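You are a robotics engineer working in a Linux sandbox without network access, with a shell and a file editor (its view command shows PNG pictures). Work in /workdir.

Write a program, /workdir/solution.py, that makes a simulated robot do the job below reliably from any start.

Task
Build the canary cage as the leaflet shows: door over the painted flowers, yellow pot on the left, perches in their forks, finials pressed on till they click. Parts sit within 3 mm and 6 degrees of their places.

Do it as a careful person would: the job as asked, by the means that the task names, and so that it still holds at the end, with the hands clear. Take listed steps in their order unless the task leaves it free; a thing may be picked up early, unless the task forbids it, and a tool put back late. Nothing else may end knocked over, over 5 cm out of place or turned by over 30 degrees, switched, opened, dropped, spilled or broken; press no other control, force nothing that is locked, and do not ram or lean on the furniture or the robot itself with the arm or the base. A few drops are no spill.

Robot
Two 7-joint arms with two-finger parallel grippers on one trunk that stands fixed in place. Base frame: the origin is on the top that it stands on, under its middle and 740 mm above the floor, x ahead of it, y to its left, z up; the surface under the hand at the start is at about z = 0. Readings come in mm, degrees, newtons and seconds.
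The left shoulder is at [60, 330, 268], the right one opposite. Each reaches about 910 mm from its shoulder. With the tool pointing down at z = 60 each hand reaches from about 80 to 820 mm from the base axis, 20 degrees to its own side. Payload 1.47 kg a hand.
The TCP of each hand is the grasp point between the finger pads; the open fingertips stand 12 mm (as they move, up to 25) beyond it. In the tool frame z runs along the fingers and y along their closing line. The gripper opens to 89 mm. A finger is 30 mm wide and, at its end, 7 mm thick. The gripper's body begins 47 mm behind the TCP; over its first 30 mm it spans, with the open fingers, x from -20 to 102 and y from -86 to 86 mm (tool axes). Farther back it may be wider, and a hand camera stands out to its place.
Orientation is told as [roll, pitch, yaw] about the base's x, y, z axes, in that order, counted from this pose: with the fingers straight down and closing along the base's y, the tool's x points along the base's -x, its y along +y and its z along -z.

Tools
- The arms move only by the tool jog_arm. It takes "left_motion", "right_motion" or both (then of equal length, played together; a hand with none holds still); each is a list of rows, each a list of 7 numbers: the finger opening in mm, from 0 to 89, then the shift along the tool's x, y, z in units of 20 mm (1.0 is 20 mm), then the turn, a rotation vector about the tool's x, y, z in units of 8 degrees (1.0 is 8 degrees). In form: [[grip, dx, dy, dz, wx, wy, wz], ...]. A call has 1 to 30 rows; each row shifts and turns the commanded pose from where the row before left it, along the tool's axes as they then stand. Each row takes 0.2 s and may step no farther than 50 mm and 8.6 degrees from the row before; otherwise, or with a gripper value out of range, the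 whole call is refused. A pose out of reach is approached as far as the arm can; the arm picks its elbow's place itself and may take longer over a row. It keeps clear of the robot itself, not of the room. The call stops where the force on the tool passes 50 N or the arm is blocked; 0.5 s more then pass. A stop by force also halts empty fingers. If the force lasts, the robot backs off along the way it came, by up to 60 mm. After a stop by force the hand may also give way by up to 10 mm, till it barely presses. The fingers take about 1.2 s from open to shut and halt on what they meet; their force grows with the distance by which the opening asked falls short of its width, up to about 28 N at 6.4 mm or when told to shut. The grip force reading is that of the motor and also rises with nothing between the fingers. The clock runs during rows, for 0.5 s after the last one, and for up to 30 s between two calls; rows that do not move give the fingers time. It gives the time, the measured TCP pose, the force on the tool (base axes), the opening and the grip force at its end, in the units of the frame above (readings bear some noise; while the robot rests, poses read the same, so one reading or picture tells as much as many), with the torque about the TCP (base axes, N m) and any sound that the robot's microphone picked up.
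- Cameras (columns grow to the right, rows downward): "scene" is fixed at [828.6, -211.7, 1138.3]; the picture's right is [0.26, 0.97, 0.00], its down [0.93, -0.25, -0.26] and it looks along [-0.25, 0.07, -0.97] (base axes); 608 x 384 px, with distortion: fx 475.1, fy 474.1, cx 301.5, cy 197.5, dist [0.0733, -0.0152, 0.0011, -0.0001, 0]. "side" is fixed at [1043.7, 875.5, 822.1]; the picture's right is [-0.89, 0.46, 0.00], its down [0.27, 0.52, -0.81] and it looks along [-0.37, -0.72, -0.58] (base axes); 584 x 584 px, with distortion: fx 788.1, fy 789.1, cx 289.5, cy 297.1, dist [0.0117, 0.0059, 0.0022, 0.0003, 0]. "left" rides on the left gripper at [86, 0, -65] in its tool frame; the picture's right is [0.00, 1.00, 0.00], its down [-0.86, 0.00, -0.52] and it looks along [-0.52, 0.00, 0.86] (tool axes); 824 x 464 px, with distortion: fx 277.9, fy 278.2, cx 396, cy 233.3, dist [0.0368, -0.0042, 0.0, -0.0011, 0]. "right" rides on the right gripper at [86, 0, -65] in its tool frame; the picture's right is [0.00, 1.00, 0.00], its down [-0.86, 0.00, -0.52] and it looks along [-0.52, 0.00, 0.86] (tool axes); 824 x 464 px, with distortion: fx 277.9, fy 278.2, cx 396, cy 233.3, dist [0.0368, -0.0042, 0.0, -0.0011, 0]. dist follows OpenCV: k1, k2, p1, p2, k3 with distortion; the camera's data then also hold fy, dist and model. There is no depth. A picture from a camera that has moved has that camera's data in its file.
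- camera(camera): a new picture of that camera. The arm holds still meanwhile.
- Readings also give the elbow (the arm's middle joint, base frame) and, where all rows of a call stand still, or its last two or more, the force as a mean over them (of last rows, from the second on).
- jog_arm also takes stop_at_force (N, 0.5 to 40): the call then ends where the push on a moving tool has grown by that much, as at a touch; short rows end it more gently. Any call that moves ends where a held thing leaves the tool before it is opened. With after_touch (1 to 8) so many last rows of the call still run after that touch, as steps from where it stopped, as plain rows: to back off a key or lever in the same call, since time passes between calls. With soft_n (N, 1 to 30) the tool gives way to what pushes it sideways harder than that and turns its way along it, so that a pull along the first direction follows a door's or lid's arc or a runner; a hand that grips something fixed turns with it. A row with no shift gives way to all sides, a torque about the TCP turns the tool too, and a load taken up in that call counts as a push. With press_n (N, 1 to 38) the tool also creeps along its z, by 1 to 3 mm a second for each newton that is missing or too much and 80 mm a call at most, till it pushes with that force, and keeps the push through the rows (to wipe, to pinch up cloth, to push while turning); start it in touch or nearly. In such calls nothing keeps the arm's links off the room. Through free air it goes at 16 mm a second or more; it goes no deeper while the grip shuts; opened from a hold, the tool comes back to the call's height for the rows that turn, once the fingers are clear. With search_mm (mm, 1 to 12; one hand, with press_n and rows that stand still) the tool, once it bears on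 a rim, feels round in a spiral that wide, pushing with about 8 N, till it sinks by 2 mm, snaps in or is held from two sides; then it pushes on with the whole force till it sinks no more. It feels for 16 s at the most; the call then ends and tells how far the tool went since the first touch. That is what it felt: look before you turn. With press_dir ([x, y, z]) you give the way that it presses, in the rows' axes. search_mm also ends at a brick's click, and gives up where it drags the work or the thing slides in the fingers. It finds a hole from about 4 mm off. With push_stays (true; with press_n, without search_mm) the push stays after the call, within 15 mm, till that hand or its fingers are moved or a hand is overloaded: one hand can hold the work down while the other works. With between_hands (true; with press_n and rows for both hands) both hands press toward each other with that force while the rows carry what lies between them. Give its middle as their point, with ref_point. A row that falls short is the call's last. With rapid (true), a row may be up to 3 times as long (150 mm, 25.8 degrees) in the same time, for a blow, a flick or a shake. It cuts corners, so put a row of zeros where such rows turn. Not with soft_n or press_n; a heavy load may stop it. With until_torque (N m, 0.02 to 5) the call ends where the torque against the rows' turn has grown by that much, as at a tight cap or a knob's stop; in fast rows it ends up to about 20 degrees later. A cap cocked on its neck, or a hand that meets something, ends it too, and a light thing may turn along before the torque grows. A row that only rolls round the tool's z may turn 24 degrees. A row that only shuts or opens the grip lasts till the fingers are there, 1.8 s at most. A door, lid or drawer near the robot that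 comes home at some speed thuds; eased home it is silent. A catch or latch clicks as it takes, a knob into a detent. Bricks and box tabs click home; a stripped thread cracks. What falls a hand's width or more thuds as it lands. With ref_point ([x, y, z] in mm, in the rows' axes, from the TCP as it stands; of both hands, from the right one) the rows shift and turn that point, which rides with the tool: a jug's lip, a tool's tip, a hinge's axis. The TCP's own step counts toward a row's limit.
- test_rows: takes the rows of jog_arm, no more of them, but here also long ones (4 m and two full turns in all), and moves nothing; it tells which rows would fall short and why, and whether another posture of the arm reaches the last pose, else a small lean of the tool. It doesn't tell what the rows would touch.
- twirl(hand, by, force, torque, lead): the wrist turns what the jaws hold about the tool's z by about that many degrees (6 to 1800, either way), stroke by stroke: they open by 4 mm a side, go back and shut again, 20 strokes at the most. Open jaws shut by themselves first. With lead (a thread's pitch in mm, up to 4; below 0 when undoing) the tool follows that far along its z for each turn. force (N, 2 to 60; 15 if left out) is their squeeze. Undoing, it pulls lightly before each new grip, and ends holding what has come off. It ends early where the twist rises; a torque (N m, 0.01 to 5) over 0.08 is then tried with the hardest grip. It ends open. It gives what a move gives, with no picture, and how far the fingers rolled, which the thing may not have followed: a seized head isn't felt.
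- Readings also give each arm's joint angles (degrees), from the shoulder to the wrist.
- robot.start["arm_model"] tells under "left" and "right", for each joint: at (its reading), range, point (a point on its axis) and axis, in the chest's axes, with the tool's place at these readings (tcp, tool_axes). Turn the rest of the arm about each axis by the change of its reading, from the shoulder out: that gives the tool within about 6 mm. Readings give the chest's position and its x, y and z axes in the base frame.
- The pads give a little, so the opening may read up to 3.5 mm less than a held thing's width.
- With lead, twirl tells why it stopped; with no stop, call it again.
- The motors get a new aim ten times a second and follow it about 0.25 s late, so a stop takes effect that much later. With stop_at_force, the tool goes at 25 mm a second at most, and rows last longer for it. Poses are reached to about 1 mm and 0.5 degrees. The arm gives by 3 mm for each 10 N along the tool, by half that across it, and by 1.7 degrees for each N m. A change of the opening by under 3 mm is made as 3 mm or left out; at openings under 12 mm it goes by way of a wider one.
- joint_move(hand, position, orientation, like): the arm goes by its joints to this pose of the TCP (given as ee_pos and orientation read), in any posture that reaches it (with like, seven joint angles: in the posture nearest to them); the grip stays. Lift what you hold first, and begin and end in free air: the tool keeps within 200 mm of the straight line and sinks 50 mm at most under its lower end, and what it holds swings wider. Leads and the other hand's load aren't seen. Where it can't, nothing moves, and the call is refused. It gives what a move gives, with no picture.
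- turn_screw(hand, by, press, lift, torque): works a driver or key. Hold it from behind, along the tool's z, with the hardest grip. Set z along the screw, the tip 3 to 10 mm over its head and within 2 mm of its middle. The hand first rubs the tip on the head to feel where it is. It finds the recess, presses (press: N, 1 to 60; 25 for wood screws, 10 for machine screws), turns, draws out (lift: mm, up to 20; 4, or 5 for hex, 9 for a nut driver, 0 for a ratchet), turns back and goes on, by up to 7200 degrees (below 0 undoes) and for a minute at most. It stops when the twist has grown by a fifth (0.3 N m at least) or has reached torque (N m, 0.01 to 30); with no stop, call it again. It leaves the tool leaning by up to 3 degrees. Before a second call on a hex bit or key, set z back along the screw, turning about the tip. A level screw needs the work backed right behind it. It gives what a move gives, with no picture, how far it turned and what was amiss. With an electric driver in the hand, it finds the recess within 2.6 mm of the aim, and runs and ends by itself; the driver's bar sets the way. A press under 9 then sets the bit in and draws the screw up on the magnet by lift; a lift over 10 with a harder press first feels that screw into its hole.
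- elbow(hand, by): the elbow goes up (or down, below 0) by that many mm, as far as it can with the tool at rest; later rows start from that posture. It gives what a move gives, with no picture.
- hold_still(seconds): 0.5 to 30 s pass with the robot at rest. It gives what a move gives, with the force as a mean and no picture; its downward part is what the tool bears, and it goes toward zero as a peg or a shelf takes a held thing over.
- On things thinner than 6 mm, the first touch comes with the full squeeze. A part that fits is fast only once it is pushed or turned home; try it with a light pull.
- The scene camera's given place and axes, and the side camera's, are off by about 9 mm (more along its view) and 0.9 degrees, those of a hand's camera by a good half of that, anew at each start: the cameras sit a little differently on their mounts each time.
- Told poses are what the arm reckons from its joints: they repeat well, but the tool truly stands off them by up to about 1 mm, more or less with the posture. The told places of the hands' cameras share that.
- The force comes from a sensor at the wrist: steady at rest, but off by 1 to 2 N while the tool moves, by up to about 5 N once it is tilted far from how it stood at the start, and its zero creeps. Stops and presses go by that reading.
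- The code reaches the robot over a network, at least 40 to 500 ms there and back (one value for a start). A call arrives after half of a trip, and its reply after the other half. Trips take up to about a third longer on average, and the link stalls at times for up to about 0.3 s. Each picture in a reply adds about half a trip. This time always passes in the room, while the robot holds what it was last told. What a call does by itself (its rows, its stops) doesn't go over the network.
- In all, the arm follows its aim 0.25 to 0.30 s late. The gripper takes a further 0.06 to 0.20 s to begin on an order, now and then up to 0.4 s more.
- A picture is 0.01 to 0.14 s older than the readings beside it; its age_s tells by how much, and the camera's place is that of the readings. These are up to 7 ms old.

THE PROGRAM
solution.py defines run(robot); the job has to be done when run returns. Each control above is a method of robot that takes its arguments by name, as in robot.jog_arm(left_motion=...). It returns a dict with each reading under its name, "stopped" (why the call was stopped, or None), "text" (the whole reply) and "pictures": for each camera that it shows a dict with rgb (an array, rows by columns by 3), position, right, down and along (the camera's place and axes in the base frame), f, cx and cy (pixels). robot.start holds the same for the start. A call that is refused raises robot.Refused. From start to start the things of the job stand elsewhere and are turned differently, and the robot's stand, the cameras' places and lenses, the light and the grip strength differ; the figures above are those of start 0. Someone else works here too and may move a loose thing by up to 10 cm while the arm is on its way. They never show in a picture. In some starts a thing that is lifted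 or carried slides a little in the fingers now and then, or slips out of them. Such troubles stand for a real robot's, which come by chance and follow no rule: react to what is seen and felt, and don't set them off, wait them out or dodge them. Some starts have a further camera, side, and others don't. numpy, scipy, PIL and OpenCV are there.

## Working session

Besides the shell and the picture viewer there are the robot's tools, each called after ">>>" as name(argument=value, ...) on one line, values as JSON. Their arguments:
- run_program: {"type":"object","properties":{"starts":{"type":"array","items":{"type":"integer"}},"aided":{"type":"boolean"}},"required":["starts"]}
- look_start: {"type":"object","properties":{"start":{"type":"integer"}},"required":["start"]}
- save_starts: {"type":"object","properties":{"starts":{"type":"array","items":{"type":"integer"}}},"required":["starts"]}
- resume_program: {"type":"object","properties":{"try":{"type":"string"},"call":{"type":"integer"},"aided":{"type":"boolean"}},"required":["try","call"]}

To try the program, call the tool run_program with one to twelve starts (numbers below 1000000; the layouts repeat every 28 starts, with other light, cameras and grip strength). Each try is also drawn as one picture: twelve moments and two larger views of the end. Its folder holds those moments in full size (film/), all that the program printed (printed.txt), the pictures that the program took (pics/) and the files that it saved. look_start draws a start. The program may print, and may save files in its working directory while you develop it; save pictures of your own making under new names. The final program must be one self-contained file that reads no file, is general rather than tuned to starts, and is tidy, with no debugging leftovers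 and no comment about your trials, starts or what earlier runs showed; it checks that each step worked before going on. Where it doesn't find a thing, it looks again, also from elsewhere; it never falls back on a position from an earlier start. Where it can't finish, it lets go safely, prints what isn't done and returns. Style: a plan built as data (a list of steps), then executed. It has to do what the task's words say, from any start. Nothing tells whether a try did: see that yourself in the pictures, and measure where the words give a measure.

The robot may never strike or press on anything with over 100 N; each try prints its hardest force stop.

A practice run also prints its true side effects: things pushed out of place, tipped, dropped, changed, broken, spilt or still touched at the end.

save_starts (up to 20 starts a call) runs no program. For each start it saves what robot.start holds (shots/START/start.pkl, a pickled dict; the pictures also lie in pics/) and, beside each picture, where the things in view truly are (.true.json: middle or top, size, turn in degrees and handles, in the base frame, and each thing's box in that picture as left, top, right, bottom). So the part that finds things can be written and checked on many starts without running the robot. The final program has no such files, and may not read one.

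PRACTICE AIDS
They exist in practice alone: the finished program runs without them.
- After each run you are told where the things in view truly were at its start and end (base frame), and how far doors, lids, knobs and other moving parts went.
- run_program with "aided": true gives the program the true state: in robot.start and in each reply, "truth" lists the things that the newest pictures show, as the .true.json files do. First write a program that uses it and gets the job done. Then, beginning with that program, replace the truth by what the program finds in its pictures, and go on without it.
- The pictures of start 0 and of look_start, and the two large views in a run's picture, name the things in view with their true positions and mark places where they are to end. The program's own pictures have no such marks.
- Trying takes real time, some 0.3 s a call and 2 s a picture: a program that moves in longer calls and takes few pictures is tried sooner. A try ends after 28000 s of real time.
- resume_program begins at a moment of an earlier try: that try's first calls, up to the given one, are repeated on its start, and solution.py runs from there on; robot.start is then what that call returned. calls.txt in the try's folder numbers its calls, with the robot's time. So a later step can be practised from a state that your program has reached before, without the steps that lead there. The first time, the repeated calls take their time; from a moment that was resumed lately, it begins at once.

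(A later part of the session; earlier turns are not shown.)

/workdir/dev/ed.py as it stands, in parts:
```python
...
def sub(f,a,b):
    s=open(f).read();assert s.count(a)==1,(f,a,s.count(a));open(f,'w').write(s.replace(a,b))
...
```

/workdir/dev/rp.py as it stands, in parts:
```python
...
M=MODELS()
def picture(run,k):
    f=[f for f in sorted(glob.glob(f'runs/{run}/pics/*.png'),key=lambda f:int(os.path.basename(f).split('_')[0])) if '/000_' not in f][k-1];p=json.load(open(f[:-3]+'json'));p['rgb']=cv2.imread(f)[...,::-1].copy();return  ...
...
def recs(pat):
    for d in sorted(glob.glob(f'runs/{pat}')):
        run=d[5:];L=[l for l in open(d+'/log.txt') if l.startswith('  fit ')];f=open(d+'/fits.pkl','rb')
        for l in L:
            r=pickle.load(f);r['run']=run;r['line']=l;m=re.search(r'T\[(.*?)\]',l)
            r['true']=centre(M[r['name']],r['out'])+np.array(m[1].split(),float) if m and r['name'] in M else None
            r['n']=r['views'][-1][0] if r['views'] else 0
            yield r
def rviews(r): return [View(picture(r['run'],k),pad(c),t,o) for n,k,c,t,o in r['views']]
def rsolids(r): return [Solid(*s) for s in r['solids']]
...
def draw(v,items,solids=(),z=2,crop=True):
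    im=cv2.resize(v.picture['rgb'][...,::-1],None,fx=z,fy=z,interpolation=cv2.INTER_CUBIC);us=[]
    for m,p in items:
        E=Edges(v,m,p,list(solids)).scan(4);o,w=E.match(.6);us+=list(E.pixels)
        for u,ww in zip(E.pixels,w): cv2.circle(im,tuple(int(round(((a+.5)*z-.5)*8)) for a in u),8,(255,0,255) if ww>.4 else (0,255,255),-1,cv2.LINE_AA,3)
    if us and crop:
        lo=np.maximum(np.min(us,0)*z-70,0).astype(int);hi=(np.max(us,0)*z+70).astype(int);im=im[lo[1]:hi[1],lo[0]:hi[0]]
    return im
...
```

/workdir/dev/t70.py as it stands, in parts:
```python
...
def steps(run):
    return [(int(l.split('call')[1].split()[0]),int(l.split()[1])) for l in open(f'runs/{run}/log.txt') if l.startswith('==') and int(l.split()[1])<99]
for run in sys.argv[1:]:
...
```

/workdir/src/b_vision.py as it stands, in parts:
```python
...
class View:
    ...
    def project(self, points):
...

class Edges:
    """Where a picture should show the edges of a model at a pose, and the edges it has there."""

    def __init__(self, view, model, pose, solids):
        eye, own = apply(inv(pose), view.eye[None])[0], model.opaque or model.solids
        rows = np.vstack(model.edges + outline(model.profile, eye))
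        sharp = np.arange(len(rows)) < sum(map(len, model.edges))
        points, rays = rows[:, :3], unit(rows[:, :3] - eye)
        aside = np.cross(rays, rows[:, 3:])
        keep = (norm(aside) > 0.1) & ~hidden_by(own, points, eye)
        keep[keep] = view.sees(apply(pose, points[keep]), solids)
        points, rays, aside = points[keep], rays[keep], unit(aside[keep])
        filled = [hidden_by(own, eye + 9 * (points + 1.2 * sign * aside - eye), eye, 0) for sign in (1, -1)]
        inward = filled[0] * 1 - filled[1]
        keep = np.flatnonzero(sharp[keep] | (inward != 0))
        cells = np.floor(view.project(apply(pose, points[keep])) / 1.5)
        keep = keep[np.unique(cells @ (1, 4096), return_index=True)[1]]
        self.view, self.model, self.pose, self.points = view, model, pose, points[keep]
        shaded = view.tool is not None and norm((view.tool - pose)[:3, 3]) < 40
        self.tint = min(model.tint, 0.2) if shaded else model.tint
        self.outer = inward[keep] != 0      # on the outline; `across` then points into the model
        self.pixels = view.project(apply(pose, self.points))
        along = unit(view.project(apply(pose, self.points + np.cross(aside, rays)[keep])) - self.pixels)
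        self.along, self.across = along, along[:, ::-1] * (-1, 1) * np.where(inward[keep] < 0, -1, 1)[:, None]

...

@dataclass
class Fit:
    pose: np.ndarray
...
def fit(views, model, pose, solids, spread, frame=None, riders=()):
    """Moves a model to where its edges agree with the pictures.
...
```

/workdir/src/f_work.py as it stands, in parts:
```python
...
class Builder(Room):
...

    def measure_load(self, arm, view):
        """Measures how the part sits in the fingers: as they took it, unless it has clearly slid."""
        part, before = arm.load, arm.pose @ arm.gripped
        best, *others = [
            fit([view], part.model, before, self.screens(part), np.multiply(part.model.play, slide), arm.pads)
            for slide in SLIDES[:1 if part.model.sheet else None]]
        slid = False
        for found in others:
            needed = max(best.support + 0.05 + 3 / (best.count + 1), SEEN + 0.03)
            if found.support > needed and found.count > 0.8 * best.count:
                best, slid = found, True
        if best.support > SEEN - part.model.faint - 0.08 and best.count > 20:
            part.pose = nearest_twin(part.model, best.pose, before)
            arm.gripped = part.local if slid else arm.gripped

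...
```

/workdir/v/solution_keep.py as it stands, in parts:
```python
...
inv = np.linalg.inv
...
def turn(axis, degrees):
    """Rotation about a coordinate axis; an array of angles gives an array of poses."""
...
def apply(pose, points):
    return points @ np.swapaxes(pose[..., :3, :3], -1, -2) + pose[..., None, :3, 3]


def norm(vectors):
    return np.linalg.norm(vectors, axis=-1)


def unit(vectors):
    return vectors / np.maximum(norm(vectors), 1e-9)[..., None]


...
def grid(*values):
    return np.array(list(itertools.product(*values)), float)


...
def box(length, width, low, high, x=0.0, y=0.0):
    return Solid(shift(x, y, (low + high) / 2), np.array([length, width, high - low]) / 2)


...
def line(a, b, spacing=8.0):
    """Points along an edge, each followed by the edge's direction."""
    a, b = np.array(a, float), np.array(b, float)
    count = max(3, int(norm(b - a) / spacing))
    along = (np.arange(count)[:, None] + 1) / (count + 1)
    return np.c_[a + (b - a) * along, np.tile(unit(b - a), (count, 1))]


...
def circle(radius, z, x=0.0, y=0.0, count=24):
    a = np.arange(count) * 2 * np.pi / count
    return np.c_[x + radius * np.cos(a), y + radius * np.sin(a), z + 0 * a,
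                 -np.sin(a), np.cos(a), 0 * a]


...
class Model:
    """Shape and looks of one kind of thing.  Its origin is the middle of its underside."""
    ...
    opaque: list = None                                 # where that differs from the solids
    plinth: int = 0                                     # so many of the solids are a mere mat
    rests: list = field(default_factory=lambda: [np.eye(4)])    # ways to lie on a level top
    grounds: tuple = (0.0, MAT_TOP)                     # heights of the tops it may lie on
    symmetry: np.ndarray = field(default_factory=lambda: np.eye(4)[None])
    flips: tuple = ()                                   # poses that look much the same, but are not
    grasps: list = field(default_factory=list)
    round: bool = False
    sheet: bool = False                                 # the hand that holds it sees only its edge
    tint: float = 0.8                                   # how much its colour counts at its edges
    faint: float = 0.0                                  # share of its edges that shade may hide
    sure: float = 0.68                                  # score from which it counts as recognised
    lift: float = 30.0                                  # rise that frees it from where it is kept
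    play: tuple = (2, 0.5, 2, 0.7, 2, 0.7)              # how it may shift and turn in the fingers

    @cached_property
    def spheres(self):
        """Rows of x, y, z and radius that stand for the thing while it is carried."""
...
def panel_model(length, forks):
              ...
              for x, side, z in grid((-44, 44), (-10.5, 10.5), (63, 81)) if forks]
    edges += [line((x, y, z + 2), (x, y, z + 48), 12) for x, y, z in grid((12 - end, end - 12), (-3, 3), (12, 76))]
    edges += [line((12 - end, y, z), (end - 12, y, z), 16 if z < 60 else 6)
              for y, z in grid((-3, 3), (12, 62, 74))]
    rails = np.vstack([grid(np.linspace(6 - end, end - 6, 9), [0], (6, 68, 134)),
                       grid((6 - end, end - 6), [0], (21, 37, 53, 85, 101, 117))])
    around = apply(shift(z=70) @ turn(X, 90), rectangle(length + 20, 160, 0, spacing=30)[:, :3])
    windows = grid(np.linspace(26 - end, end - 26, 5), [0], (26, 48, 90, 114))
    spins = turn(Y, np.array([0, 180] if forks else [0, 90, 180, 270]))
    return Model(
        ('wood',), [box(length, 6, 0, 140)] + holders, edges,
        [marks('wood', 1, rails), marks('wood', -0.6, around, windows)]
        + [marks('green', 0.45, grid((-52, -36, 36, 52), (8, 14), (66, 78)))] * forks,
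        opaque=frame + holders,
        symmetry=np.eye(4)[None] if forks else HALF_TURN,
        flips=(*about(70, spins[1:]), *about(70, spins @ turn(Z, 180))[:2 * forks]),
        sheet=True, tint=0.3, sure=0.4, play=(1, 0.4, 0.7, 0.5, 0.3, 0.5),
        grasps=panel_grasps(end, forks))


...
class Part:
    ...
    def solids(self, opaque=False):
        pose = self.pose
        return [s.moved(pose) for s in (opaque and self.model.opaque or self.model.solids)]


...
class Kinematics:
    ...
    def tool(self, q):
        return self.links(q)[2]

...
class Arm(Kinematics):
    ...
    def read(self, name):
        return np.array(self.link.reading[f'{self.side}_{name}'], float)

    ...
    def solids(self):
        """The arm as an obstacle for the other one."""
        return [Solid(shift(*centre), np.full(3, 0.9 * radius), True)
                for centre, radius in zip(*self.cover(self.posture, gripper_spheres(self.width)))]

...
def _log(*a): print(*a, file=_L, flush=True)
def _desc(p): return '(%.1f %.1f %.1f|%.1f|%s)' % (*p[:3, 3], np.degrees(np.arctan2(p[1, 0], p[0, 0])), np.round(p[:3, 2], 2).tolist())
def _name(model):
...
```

```bash
cd /workdir; cat > dev/t71.py <<'E'
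exec(open('/workdir/dev/rp.py').read())
ims=[]
for a in sys.argv[1:]:
    run,n=a.split(':');items=[];sol=[]
    for r in recs(run):
        if r['n']==int(n):
            v=rviews(r)[0];items+=[(M[r['name']],r['out'])]+[(M[k],r['out']@l) for k,l in r['riders']]
            if r['name']=='base': sol=rsolids(r)
    im=draw(v,items,sol,z=3,crop=False)
    ims.append(im[:, 700:1700])
cv2.imwrite('/workdir/v/a.png',np.hstack(ims))
E
python dev/t71.py 034_start56:496 034_start73:447; grep calibrate runs/034_start56/log.txt runs/034_start73/log.txt runs/034_start72/log.txt
```

```text
runs/034_start56/log.txt:== 2 cameras calibrated  call 6  real 71
runs/034_start56/log.txt:  calibrate [4.35, 2.11, -0.08, 0.6, -0.35, 0.36, 0.27, -0.0, -0.05] (564.2 -170.5 0.1|-175.6|[0.0, -0.0, 1.0]) 0.14
runs/034_start56/log.txt:  calibrate [-6.96, 4.5, -0.09, -0.41, 0.0, -0.16, 0.07, -0.31, -0.37] (564.3 -171.8 0.1|-175.4|[0.0, -0.0, 1.0]) 0.14
runs/034_start73/log.txt:== 2 cameras calibrated  call 6  real 72
runs/034_start73/log.txt:  calibrate [-3.24, 0.82, -19.48, -0.05, -0.21, 0.2, -0.07, -0.31, -0.43] (517.8 -169.3 0.5|96.0|[0.01, -0.0, 1.0]) 0.14
runs/034_start73/log.txt:  calibrate [-0.31, 2.14, 6.35, -0.3, 0.13, 0.03, 0.32, 0.02, 0.31] (519.3 -169.4 0.5|95.4|[0.01, -0.0, 1.0]) 0.14
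runs/034_start72/log.txt:== 2 cameras calibrated  call 6  real 70
runs/034_start72/log.txt:  calibrate [-3.82, 0.37, 0.01, 0.06, 0.49, -0.17, 0.25, -0.1, 0.1] (619.3 -186.9 0.4|168.8|[0.0, -0.0, 1.0]) 0.14
runs/034_start72/log.txt:  calibrate [1.81, -0.84, 2.29, 0.06, 0.07, -0.19, 1.19, 0.08, 1.34] (619.1 -183.6 0.4|168.8|[0.0, -0.0, 1.0]) 0.14
```

View /workdir/v/a.png

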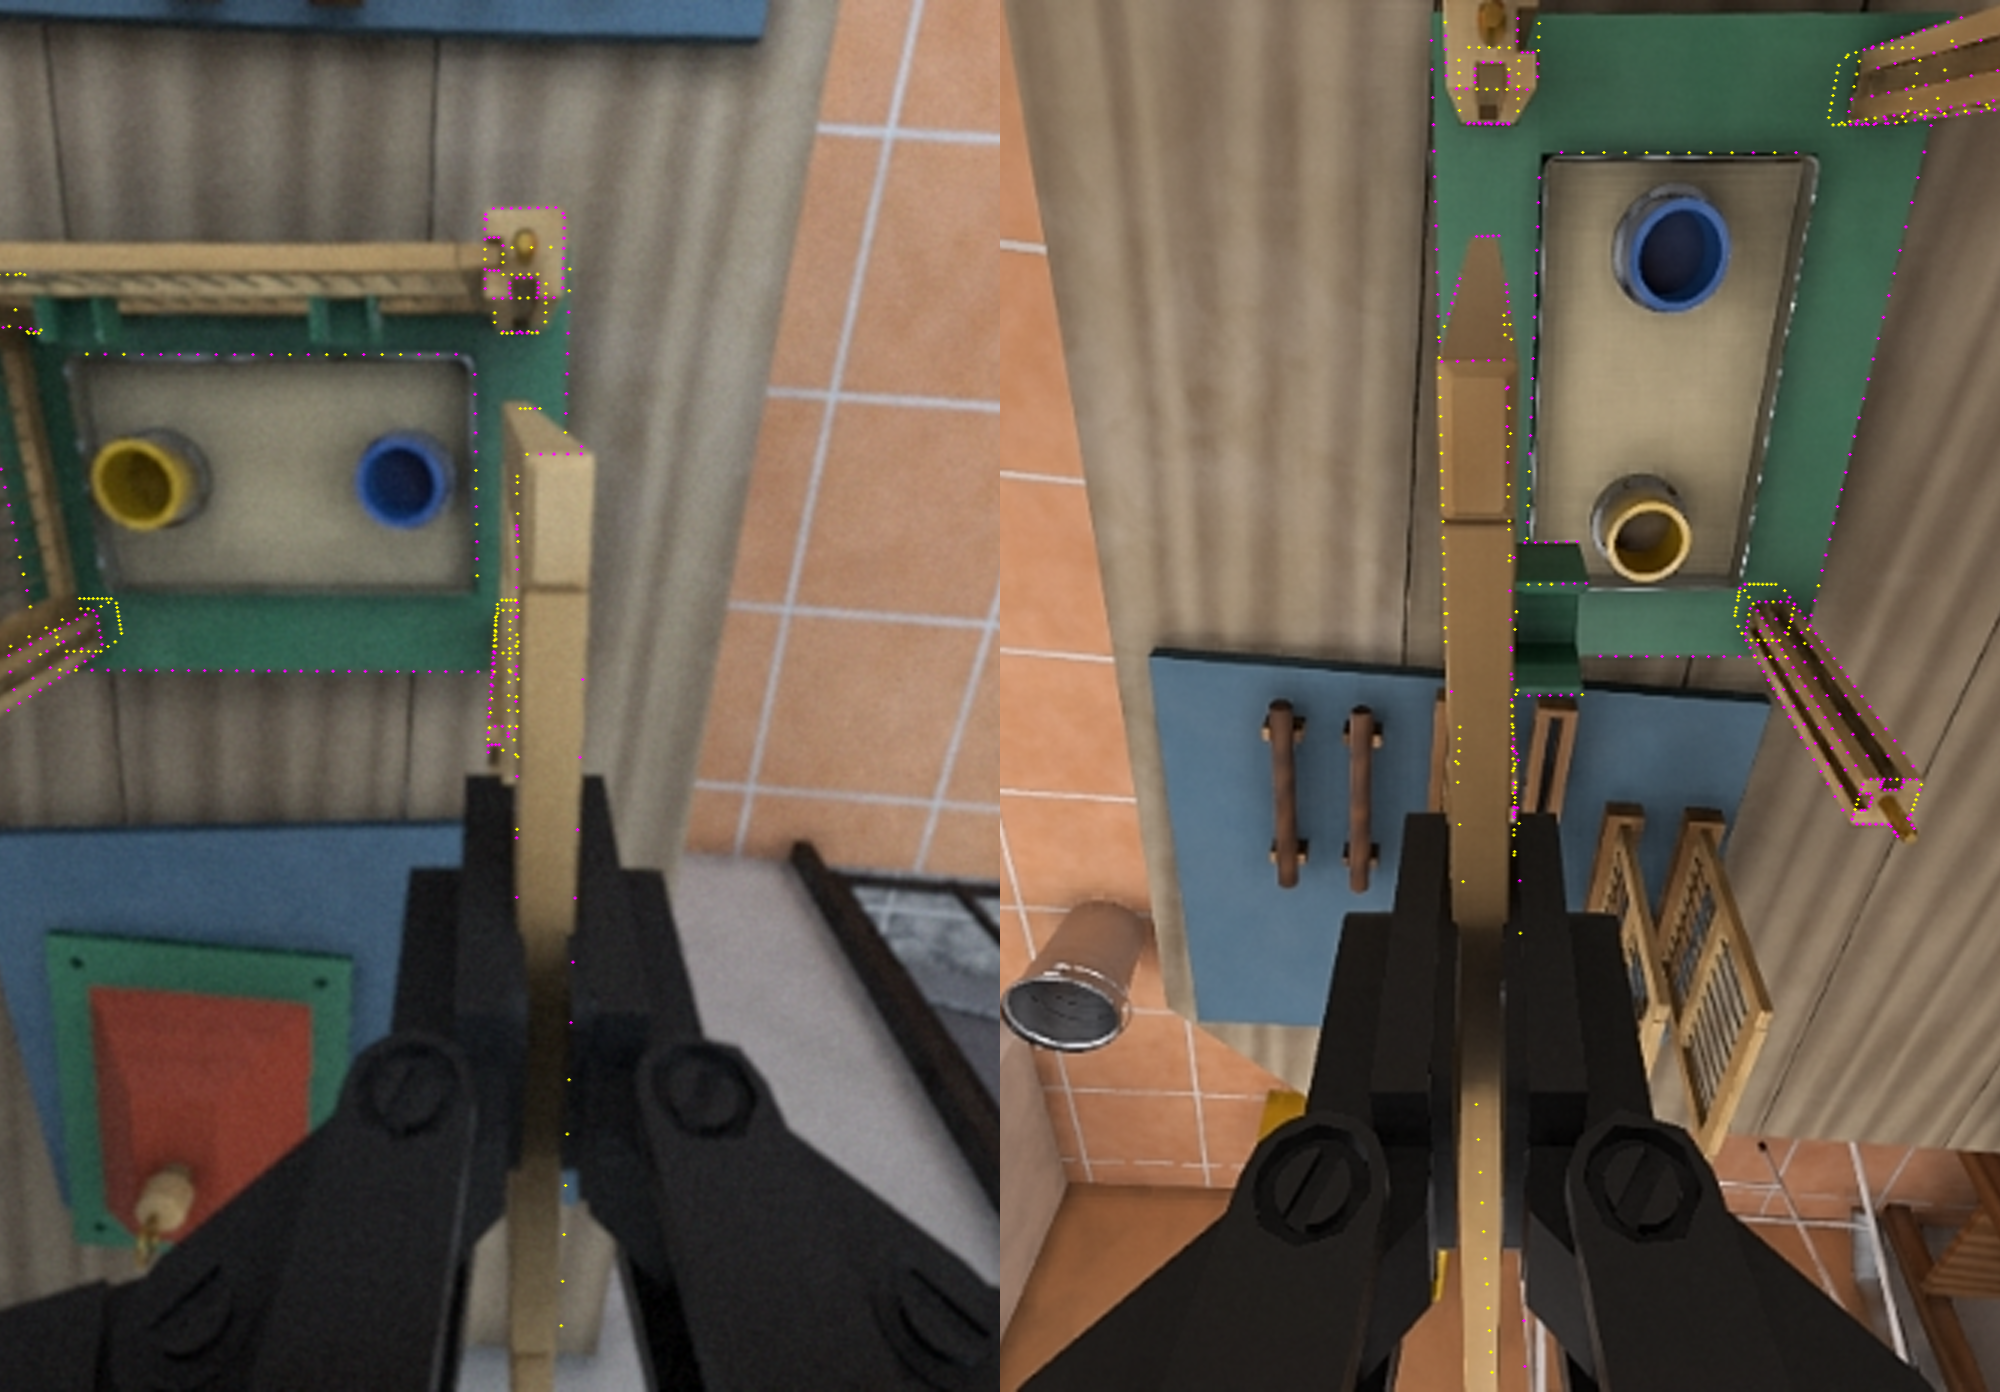

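```bash
cd /workdir; cat > dev/t72.py <<'E'
exec(open('/workdir/dev/rp.py').read())
import inspect
src=open('/workdir/src/b_vision.py').read()
old=Edges
exec(src[src.index('class Edges'):src.index('@dataclass\nclass Fit')].replace('norm(aside) > 0.1','norm(aside) > 0.03'))
new=Edges
def steps(run):
    return [(int(l.split('call')[1].split()[0]),int(l.split()[1])) for l in open(f'runs/{run}/log.txt') if l.startswith('==') and int(l.split()[1])<99]
def square(pose,tool):
    l=inv(tool)@pose;y=np.array([0,np.sign(l[1,1]),0.]);x=unit(l[:3,0]*(1,0,1));o=l.copy();o[:3,0]=x;o[:3,1]=y;o[:3,2]=np.cross(x,y);o[1,3]=0;return tool@o
def feet(pose,tool,m):
    e=m.solids[0].half[0];p=apply(inv(tool)@pose,np.array([[e,0,0],[-e,0,0]]));return p[np.argsort(-p[:,0])][:,1]
for run in sorted(glob.glob('runs/'+sys.argv[1])):
    run=run[5:];S=steps(run);cnt={}
    for r in recs(run):
        st=[s for n,s in S if n<r['n']][-1]
        if r['who'].startswith('measure_load') and 14<=st<=17:
            cnt[st]=cnt.get(st,0)+1
            if cnt[st]>2: continue
            v=rviews(r);m=M[r['name']];tool=v[0].tool;p=square(r['pose'],tool)
            out='%s %d %4d %s used %s s%.2f'%(run[-2:],st,r['n'],'lr'[int(v[0].correction[0]!=S0) if 0 else 0],feet(r['out'],tool,m).round(1),r['sup'])
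            for E_,sp in ((old,m.play),(new,m.play),(new,(1,.5,.7,.7,.3,.6))):
                Edges=E_;f=fit(v,m,p,rsolids(r),sp,r['frame']);out+=' | %5.1f %5.1f s%.2f n%3d'%(*feet(f.pose,tool,m),f.support,f.count)
            print(out,'cam %.1f'%v[0].correction[0],flush=True)
E
python dev/t72.py '034*'
```

```text
56 14  409 l used [0.  0.4] s0.48 |   0.1   0.3 s0.48 n112 |  -0.0   0.2 s0.51 n129 |  -0.0   0.2 s0.50 n127 cam -7.0
56 14  418 l used [0.2 0.5] s0.51 |   0.2   0.5 s0.51 n111 |   0.1   0.4 s0.51 n128 |   0.1   0.4 s0.51 n128 cam -7.0
56 15  447 l used [-0.8 -0.5] s0.59 |  -0.8  -0.5 s0.60 n102 |  -0.8  -0.5 s0.60 n106 |  -0.8  -0.5 s0.60 n106 cam -7.0
56 15  458 l used [-0.6 -0.3] s0.65 |  -0.6  -0.2 s0.65 n102 |  -0.6  -0.3 s0.66 n106 |  -0.6  -0.3 s0.65 n106 cam -7.0
56 16  487 l used [2.7 3.5] s0.45 |   2.2   4.1 s0.50 n 52 |  -1.4  -1.7 s0.55 n 90 |  -1.4  -1.7 s0.57 n 90 cam -7.0
56 16  496 l used [3.  4.2] s0.43 |  -0.7  -0.3 s0.48 n 64 |  -0.7  -0.8 s0.61 n 86 |  -0.7  -0.9 s0.62 n 86 cam -7.0
58 14  361 l used [-0.1 -0.5] s0.57 |  -0.1  -0.5 s0.57 n113 |  -0.1  -0.5 s0.58 n117 |  -0.1  -0.5 s0.58 n119 cam 1.8
58 14  370 l used [ 0.1 -0.2] s0.58 |   0.1  -0.1 s0.58 n111 |   0.1  -0.2 s0.58 n113 |   0.1  -0.2 s0.58 n115 cam 1.8
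58 15  399 l used [ 0.4 -0. ] s0.65 |   0.4  -0.1 s0.62 n 74 |   0.4  -0.1 s0.63 n 74 |   0.4  -0.0 s0.62 n 75 cam 1.8
58 15  408 l used [ 0.2 -0.1] s0.66 |   0.2  -0.1 s0.66 n 74 |   0.2  -0.2 s0.68 n 71 |   0.2  -0.2 s0.66 n 74 cam 1.8
58 16  440 l used [0.4 0.2] s0.67 |   0.4   0.2 s0.68 n 74 |   0.4   0.2 s0.68 n 74 |   0.4   0.2 s0.67 n 74 cam 1.8
58 16  451 l used [ 0.3 -0.2] s0.66 |   0.3  -0.3 s0.66 n 75 |   0.3  -0.3 s0.67 n 74 |   0.3  -0.3 s0.66 n 75 cam 1.8
58 17  545 l used [-0.1 -0.6] s0.55 |  -0.1  -0.6 s0.56 n106 |  -0.1  -0.6 s0.56 n118 |  -0.1  -0.6 s0.56 n118 cam 1.8
58 17  554 l used [ 0.  -0.5] s0.54 |   0.0  -0.5 s0.53 n103 |  -0.0  -0.5 s0.55 n113 |  -0.0  -0.5 s0.55 n114 cam 1.8
62 14  362 l used [-0.1  0.7] s0.72 |  -0.1   0.7 s0.72 n105 |  -0.2   0.5 s0.76 n108 |  -0.2   0.5 s0.75 n108 cam -0.6
62 14  371 l used [-0.3  0.4] s0.73 |  -0.3   0.3 s0.73 n110 |  -0.3   0.3 s0.75 n115 |  -0.3   0.3 s0.75 n115 cam -0.6
62 15  400 l used [-0.7 -0.4] s0.77 |  -0.7  -0.4 s0.77 n 75 |  -0.7  -0.4 s0.78 n 75 |  -0.7  -0.4 s0.77 n 75 cam -0.6
62 15  411 l used [-0.4 -0.2] s0.80 |  -0.4  -0.2 s0.79 n 75 |  -0.4  -0.2 s0.79 n 75 |  -0.4  -0.2 s0.79 n 75 cam -0.6
62 16  442 l used [-1.7  1.6] s0.42 |  -1.6   0.3 s0.36 n120 |  -1.8   1.0 s0.39 n116 |  -2.0  -1.5 s0.61 n 76 cam -0.6
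62 16  451 l used [-1.9  1.8] s0.46 |  -1.8   1.0 s0.39 n127 |  -1.8   1.0 s0.38 n127 |  -1.8   1.6 s0.40 n133 cam -0.6
62 17  549 l used [-0.7 -0.4] s0.66 |  -0.7  -0.4 s0.67 n 95 |  -0.7  -0.4 s0.67 n 95 |  -0.7  -0.4 s0.67 n 95 cam -0.6
62 17  558 l used [-0.4 -0.1] s0.69 |  -0.4  -0.1 s0.69 n 95 |  -0.4  -0.1 s0.69 n 95 |  -0.4  -0.1 s0.69 n 95 cam -0.6
63 14  422 l used [-1.2 -1. ] s0.43 |  -1.0  -1.8 s0.46 n185 |  -1.2  -0.9 s0.45 n189 |  -1.3  -0.8 s0.47 n181 cam 3.0
63 14  433 l used [-1.5 -1.8] s0.34 |  -1.7  -1.4 s0.35 n183 |  -1.7  -1.2 s0.37 n184 |  -1.7  -1.3 s0.36 n187 cam 3.0
63 15  468 l used [ 0.  -0.5] s0.57 |   0.0  -0.5 s0.57 n 93 |   0.1  -0.4 s0.55 n 95 |   0.0  -0.5 s0.56 n 93 cam 3.0
63 15  479 l used [ 0.  -0.5] s0.67 |   0.0  -0.5 s0.68 n 94 |   0.0  -0.5 s0.68 n 94 |   0.0  -0.5 s0.68 n 94 cam 3.0
63 16  512 l used [-2.1 -2.2] s0.34 |  -2.0  -1.9 s0.32 n134 |  -2.1  -1.9 s0.33 n129 |  -2.1  -2.2 s0.32 n130 cam 3.0
63 16  521 l used [-2.1 -1.4] s0.41 |  -2.0  -1.3 s0.42 n122 |  -2.0  -1.3 s0.42 n122 |  -2.0  -1.3 s0.42 n125 cam 3.0
63 17  551 l used [-1.8 -2.8] s0.31 |  -1.7  -0.9 s0.33 n175 |  -1.5  -1.0 s0.37 n196 |  -1.4  -0.5 s0.37 n185 cam 3.0
63 17  562 l used [-1.9 -1.5] s0.37 |  -1.9  -1.4 s0.36 n182 |  -1.8  -1.0 s0.41 n189 |  -1.8  -1.5 s0.40 n190 cam 3.0
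64 14  417 l used [3.1 3. ] s0.52 |   3.1   3.0 s0.52 n117 |   3.0   3.1 s0.45 n127 |   3.0   3.2 s0.46 n128 cam 2.7
64 14  428 l used [3.1 3.3] s0.61 |   3.1   3.2 s0.60 n117 |   2.8   3.4 s0.53 n127 |   2.8   3.4 s0.53 n126 cam 2.7
64 15  500 l used [-0.7 -0.5] s0.61 |  -0.8  -0.6 s0.61 n130 |  -0.8  -0.5 s0.61 n127 |  -0.7  -0.5 s0.61 n130 cam 2.7
64 15  509 l used [0.  0.1] s0.57 |  -0.2   0.5 s0.63 n 96 |  -0.3   0.2 s0.65 n 94 |  -0.3   0.2 s0.65 n 94 cam 2.7
64 16  539 l used [-0.5 -0.7] s0.56 |  -0.5  -0.6 s0.55 n123 |  -0.6  -0.9 s0.64 n106 |  -0.3   0.7 s0.68 n 97 cam 2.7
64 16  548 l used [0.1 0.3] s0.59 |  -0.0   0.4 s0.59 n128 |  -0.3   0.7 s0.66 n 94 |  -0.2   0.0 s0.56 n129 cam 2.7
64 17  581 l used [1.2 1.7] s0.57 |   1.2   1.7 s0.59 n113 |   0.8   1.4 s0.54 n124 |   0.8   1.4 s0.55 n125 cam 2.7
64 17  592 l used [1.4 1.7] s0.61 |   1.1   1.6 s0.60 n115 |   0.8   1.5 s0.56 n129 |   0.8   1.5 s0.55 n130 cam 2.7
67 14  445 l used [-0.4 -1.3] s0.54 |  -0.5  -1.3 s0.54 n104 |  -0.5  -1.4 s0.58 n122 |  -0.5  -1.3 s0.58 n124 cam -4.2
67 14  456 l used [-1.  -1.6] s0.59 |  -1.0  -1.5 s0.59 n108 |  -0.9  -1.4 s0.64 n126 |  -0.9  -1.5 s0.63 n126 cam -4.2
67 15  491 l used [0.7 1.6] s0.63 |   0.7   1.6 s0.63 n 82 |   0.5   1.4 s0.69 n100 |   0.5   1.4 s0.69 n102 cam -4.2
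67 15  500 l used [0.1 0.4] s0.47 |  -0.1  -0.5 s0.54 n 94 |  -0.2  -0.4 s0.58 n108 |  -0.2  -0.4 s0.57 n108 cam -4.2
67 16  531 l used [ 0.  -0.4] s0.53 |   0.1  -0.3 s0.53 n 89 |   0.0  -0.3 s0.56 n104 |   0.0  -0.3 s0.56 n104 cam -4.2
67 16  538 l used [-0.4 -0.6] s0.54 |  -0.4  -0.6 s0.55 n 95 |  -0.4  -0.6 s0.57 n106 |  -0.4  -0.6 s0.58 n106 cam -4.2
67 17  566 l used [1.5 2.5] s0.53 |   1.5   2.5 s0.53 n167 |   1.4   2.4 s0.56 n175 |   1.5   2.5 s0.55 n173 cam -4.2
67 17  577 l used [2.5 3.3] s0.49 |   2.3   3.2 s0.51 n186 |   2.2   3.2 s0.53 n189 |   2.3   3.2 s0.52 n190 cam -4.2
68 14  362 l used [ 0.6 -0.2] s0.64 |   0.6  -0.1 s0.64 n119 |   0.7  -0.1 s0.66 n126 |   0.6  -0.2 s0.66 n127 cam 3.8
68 14  371 l used [ 0.3 -0.1] s0.65 |   0.3  -0.1 s0.65 n125 |   0.4  -0.1 s0.65 n129 |   0.3  -0.1 s0.65 n129 cam 3.8
68 15  400 l used [-0.2 -1.1] s0.71 |  -0.4  -0.7 s0.86 n 90 |  -0.4  -0.7 s0.87 n 90 |  -0.2  -1.1 s0.72 n126 cam 3.8
68 15  411 l used [-0.2 -1.5] s0.70 |  -0.4  -1.0 s0.70 n126 |  -0.3  -1.2 s0.70 n125 |  -0.3  -1.3 s0.70 n126 cam 3.8
68 16  445 l used [-0.3 -0.6] s0.80 |  -0.3  -0.6 s0.80 n 61 |  -0.2  -0.6 s0.81 n 77 |  -0.2  -0.6 s0.81 n 77 cam 3.8
68 16  454 l used [-0.3 -0.8] s0.75 |  -0.3  -0.7 s0.76 n 58 |  -0.3  -0.7 s0.80 n 76 |  -0.3  -0.7 s0.80 n 75 cam 3.8
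68 17  488 l used [0.5 0.5] s0.73 |   0.5   0.5 s0.73 n143 |   0.5   0.5 s0.73 n143 |   0.5   0.5 s0.73 n143 cam 3.8
68 17  499 l used [0.6 0.8] s0.73 |   0.6   0.7 s0.74 n142 |   0.6   0.8 s0.74 n143 |   0.6   0.8 s0.73 n143 cam 3.8
69 14  376 l used [3.  2.8] s0.65 |   3.0   2.8 s0.66 n 92 |  -0.0   0.0 s0.54 n 88 |  -0.0   0.0 s0.54 n 88 cam 1.7
69 14  385 l used [3.3 3. ] s0.59 |   3.2   2.9 s0.60 n 97 |   0.6   0.4 s0.58 n 86 |   0.6   0.4 s0.57 n 84 cam 1.7
69 15  418 l used [2.8 3.1] s0.62 |   2.8   3.1 s0.60 n 87 |   3.0   3.0 s0.54 n100 |   3.3   3.0 s0.53 n 98 cam 1.7
69 15  429 l used [3.  3.7] s0.58 |   2.9   3.5 s0.56 n 88 |   3.0   3.6 s0.49 n104 |   3.0   3.6 s0.50 n104 cam 1.7
69 16  463 l used [-0.4 -0.5] s0.67 |  -0.4  -0.5 s0.67 n 45 |  -0.4  -0.5 s0.65 n 47 |  -0.4  -0.5 s0.65 n 47 cam 1.7
69 16  472 l used [0.5 0.8] s0.65 |   0.5   0.8 s0.65 n 50 |   0.6   1.2 s0.62 n 55 |   0.6   1.0 s0.62 n 54 cam 1.7
69 17  503 l used [2.1 2.2] s0.65 |   2.1   2.2 s0.65 n 67 |   0.1   0.8 s0.41 n 80 |   0.5   1.7 s0.38 n 88 cam 1.7
69 17  512 l used [2.  2.4] s0.66 |   1.9   2.4 s0.64 n 66 |   1.4   2.5 s0.52 n 88 |   1.6   2.4 s0.52 n 86 cam 1.7
70 14  371 l used [-0.8  0.2] s0.57 |  -0.8   0.2 s0.57 n125 |  -0.7   0.2 s0.60 n134 |  -0.7   0.2 s0.60 n136 cam -6.0
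70 14  380 l used [-0.7  0.8] s0.65 |  -0.8   0.9 s0.65 n126 |  -0.7   0.9 s0.67 n134 |  -0.7   0.9 s0.66 n138 cam -6.0
70 15  409 l used [-0.1  0.3] s0.68 |  -0.2   0.2 s0.68 n 99 |  -0.2   0.3 s0.67 n 99 |  -0.2   0.2 s0.67 n 99 cam -6.0
70 15  420 l used [-0.5 -0.7] s0.57 |  -0.5  -0.7 s0.57 n111 |  -0.5  -0.7 s0.57 n109 |  -0.5  -0.7 s0.57 n109 cam -6.0
70 16  449 l used [-0.   0.1] s0.59 |  -0.0   0.1 s0.59 n107 |  -0.0   0.1 s0.60 n106 |  -0.0   0.1 s0.60 n108 cam -6.0
70 16  458 l used [0.  0.3] s0.62 |   0.0   0.3 s0.62 n105 |   0.0   0.3 s0.62 n105 |   0.0   0.3 s0.62 n105 cam -6.0
70 17  490 l used [-0.8  0.5] s0.61 |  -0.8   0.5 s0.61 n100 |  -0.8   0.5 s0.61 n100 |  -0.8   0.6 s0.60 n100 cam -6.0
70 17  499 l used [-0.4  2.2] s0.60 |  -0.4   2.3 s0.60 n101 |  -0.3   2.1 s0.59 n102 |  -0.4   3.2 s0.63 n 97 cam -6.0
72 14  498 l used [2.8 3.5] s0.49 |   2.8   3.5 s0.49 n116 |   2.6   3.5 s0.42 n128 |   2.6   3.6 s0.43 n128 cam 1.8
72 14  509 l used [2.4 3.3] s0.48 |   2.4   3.3 s0.49 n113 |   2.5   3.3 s0.47 n126 |   2.3   3.3 s0.45 n124 cam 1.8
72 15  651 l used [0.8 1.8] s0.59 |   0.8   1.8 s0.59 n 94 |   0.8   1.8 s0.59 n 93 |   0.8   1.9 s0.59 n 94 cam 1.8
72 15  662 l used [0.6 1.9] s0.58 |   0.6   1.9 s0.57 n 99 |   0.6   1.9 s0.57 n 99 |   0.6   1.9 s0.58 n 99 cam 1.8
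72 16  778 l used [-0.2  1.8] s0.68 |  -0.2   1.8 s0.69 n 93 |  -0.2   1.8 s0.69 n 93 |  -0.2   1.8 s0.69 n 93 cam 1.8
72 16  787 l used [-0.3  1.9] s0.69 |  -0.2   1.8 s0.67 n 92 |  -0.2   1.7 s0.67 n 92 |  -0.2   1.9 s0.69 n 90 cam 1.8
72 17  828 l used [-1.1 -1.6] s0.57 |  -1.1  -1.5 s0.54 n163 |  -1.1  -1.5 s0.57 n157 |  -1.1  -1.5 s0.57 n157 cam 1.8
72 17  837 l used [-0.7 -1. ] s0.56 |  -0.8  -1.0 s0.57 n164 |  -0.8  -1.0 s0.56 n164 |  -0.8  -1.0 s0.56 n164 cam 1.8
73 14  436 l used [ 1.9 -2.5] s0.15 |   1.0  -2.4 s0.30 n 64 |  -1.9   2.6 s0.48 n109 |  -1.9   3.4 s0.49 n106 cam -0.3
73 14  447 l used [-0.9  5.3] s0.41 |  -1.1   4.8 s0.45 n 77 |  -1.5   4.4 s0.51 n 92 |  -1.5  -1.2 s0.60 n109 cam -0.3
```

```bash
cd /workdir; cat > dev/t73.py <<'E'
exec(open('/workdir/dev/rp.py').read())
def square(pose,tool):
    l=inv(tool)@pose;y=np.array([0,np.sign(l[1,1]),0.]);x=unit(l[:3,0]*(1,0,1));o=l.copy();o[:3,0]=x;o[:3,1]=y;o[:3,2]=np.cross(x,y);o[1,3]=0;return tool@o
ims=[]
for a in sys.argv[1:]:
    run,n=a.split(':')
    for r in recs('034_start'+run):
        if r['n']==int(n) and r['who'].startswith('measure_load'):
            v=rviews(r)[0];m=M[r['name']];z=5;e=m.solids[0].half[0]
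            im=cv2.resize(v.picture['rgb'][...,::-1],None,fx=z,fy=z,interpolation=cv2.INTER_CUBIC)
            for p,c in ((r['out'],(0,0,255)),(square(r['out'],v.tool),(255,255,0))):
                s=np.sign((inv(v.tool)@p)[0,0])
                for y in (-3,3):
                    for u in v.project(apply(p,np.array([[s*e,y,k] for k in (0,70,110,140)]+[[s*k,y,140] for k in (e-20,e-40)]))): cv2.circle(im,tuple(int((a+.5)*z) for a in u),2,c,-1)
            u=v.project(apply(p,np.array([[s*e,0,0]])))[0]*z
            ims.append(im[max(0,int(u[1])-250):max(0,int(u[1])-250)+800,int(u[0])-150:int(u[0])+150])
cv2.imwrite('/workdir/v/a.png',np.hstack(ims))
E
python dev/t73.py 69:429 64:428 72:509 67:577 63:521 62:451
```

```text
(no output)
```

View /workdir/v/a.png

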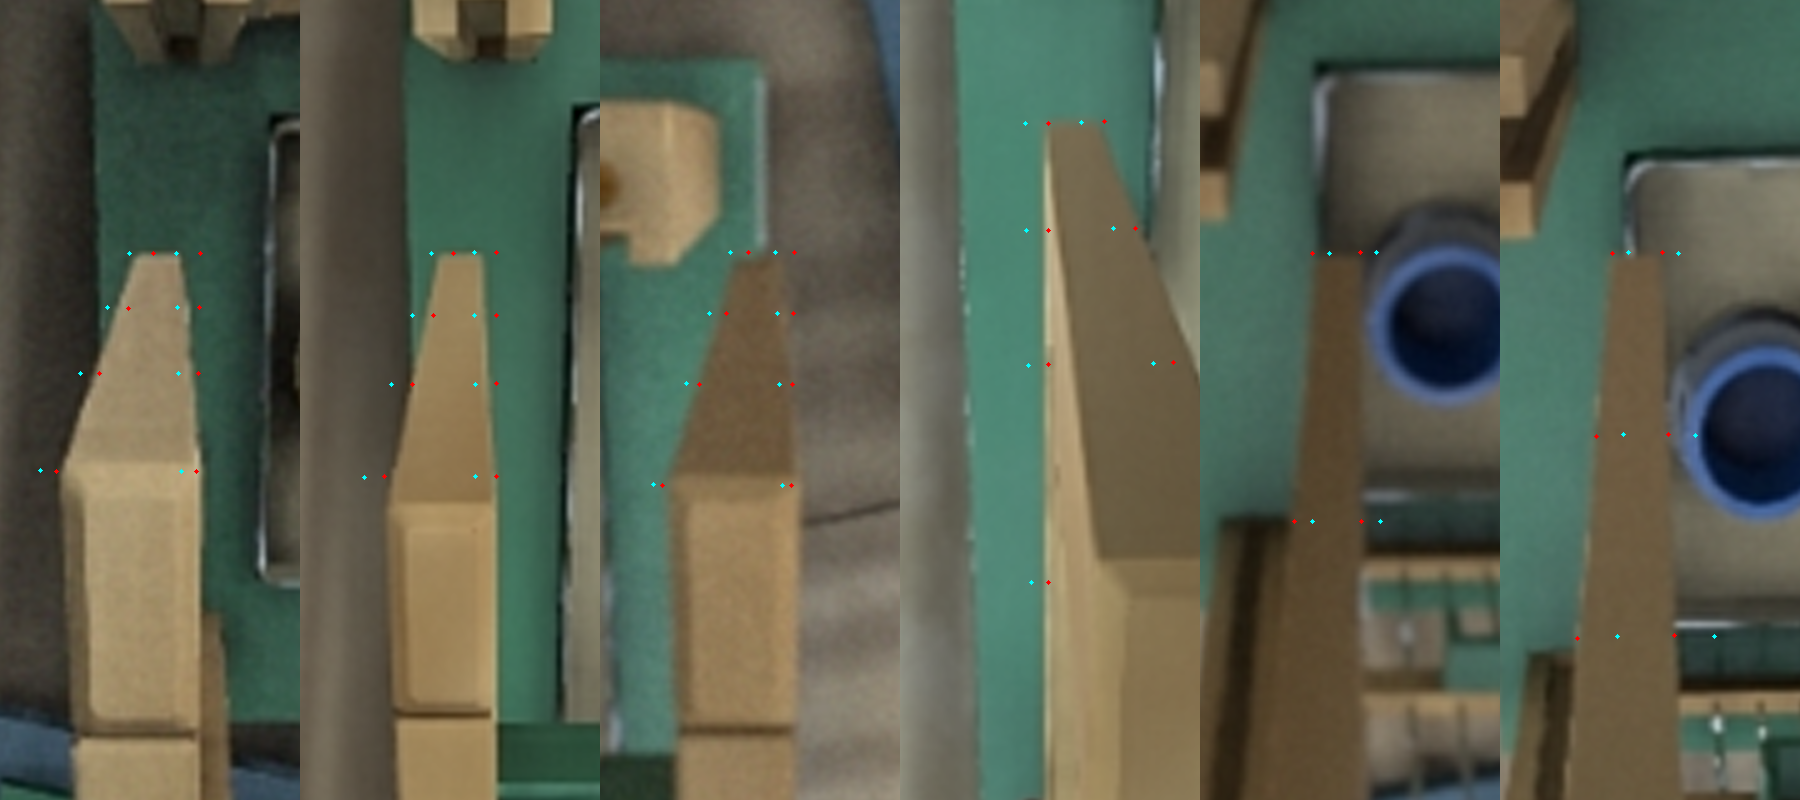

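```bash
cd /workdir; cat dev/ed.py; cp -r src src_034; python - <<'E'
exec(open('/workdir/dev/ed.py').read())
sub(A,"    sheet: bool = False                                 # the hand that holds it sees only its edge\n",
"    sheet: object = None                                # of a panel: the model of it as seen edge on\n")
sub(A,"""    spins = turn(Y, np.array([0, 180] if forks else [0, 90, 180, 270]))
""","""    spins = turn(Y, np.array([0, 180] if forks else [0, 90, 180, 270]))
    feet = [line((x, y, 0), (x, y, 90), 2) for x, y in grid((-end, end), (-3, 3))]
    feet += [line((x, -3, 0), (x, 3, 0), 0.8) for x in (-end, end)]
""")
sub(A,"""        sheet=True, tint=0.3, sure=0.4, play=(1, 0.4, 0.7, 0.5, 0.3, 0.5),
""","""        sheet=Model(('wood',), [box(length, 6, 0, 140)], feet, tint=0.6),
        tint=0.3, sure=0.4, play=(1, 0.4, 0.5, 0.9, 0.2, 0.1),
""")
sub(B,"norm(aside) > 0.1)","norm(aside) > 0.04)")
E
cat > dev/t73.py <<'E'
exec(open('/workdir/dev/rp.py').read())
def steps(run):
    return [(int(l.split('call')[1].split()[0]),int(l.split()[1])) for l in open(f'runs/{run}/log.txt') if l.startswith('==') and int(l.split()[1])<99]
def square(pose,tool):
    l=inv(tool)@pose;y=np.array([0,np.sign(l[1,1]),0.]);x=unit(l[:3,0]*(1,0,1));o=l.copy();o[:3,0]=x;o[:3,1]=y;o[:3,2]=np.cross(x,y);o[1,3]=0;return tool@o
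def feet(pose,tool,m):
    e=m.solids[0].half[0];p=apply(inv(tool)@pose,np.array([[e,0,0],[-e,0,0]]));return p[np.argsort(-p[:,0])][:,1]
ims=[]
for run in sorted(glob.glob('runs/'+sys.argv[1])):
    run=run[5:];S=steps(run);cnt={}
    for r in recs(run):
        st=[s for n,s in S if n<r['n']][-1]
        if r['who'].startswith('measure_load') and 14<=st<=17:
            cnt[st]=cnt.get(st,0)+1
            if cnt[st]!=2: continue
            v=rviews(r)[0];m=M[r['name']];z=5;e=m.solids[0].half[0];p0=square(r['pose'],v.tool)
            f=fit([v],m.sheet,p0,rsolids(r),m.play,r['frame'])
            im=cv2.resize(v.picture['rgb'][...,::-1],None,fx=z,fy=z,interpolation=cv2.INTER_CUBIC)
            for p,c in ((p0,(255,255,0)),(f.pose,(0,0,255))):
                s=np.sign((inv(v.tool)@p)[0,0])
                for y in (-3,3):
                    for u in v.project(apply(p,np.array([[s*e,y,k] for k in (0,40,80)]))): cv2.circle(im,tuple(int((a+.5)*z) for a in u),2,c,-1)
            u=v.project(apply(p,np.array([[s*e,0,0]])))[0]*z
            im=im[int(u[1])-70:int(u[1])+130,int(u[0])-75:int(u[0])+75].copy()
            d=apply(inv(p0)@f.pose,np.array([[s*e,0,0]]))[0]-(s*e,0,0)
            cv2.putText(im,'%s/%d s%.2f n%d'%(run[-2:],st,f.support,f.count),(2,12),0,.42,(255,255,255));cv2.putText(im,'%.1f %.1f'%(feet(f.pose,v.tool,m)[0],s*d[0]),(2,28),0,.42,(255,255,255))
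            ims.append(im)
ims+=[0*ims[0]]*(-len(ims)%12)
cv2.imwrite('/workdir/v/a.png',np.vstack([np.hstack(ims[i:i+12]) for i in range(0,len(ims),12)]))
E
python dev/t73.py '0[23][48]_start*'
```

```text
A,B,C,D,E_,F=['/workdir/src/%s.py'%n for n in('a_models','b_vision','c_arm','d_plan','e_look','f_work')]
def sub(f,a,b):
    s=open(f).read();assert s.count(a)==1,(f,a,s.count(a));open(f,'w').write(s.replace(a,b))
def between(f,a,b,new):
    s=open(f).read();assert s.count(a)==1,(f,a,s.count(a));i=s.index(a);j=len(s) if b is None else s.index(b,i);open(f,'w').write(s[:i]+new+s[j:])
```

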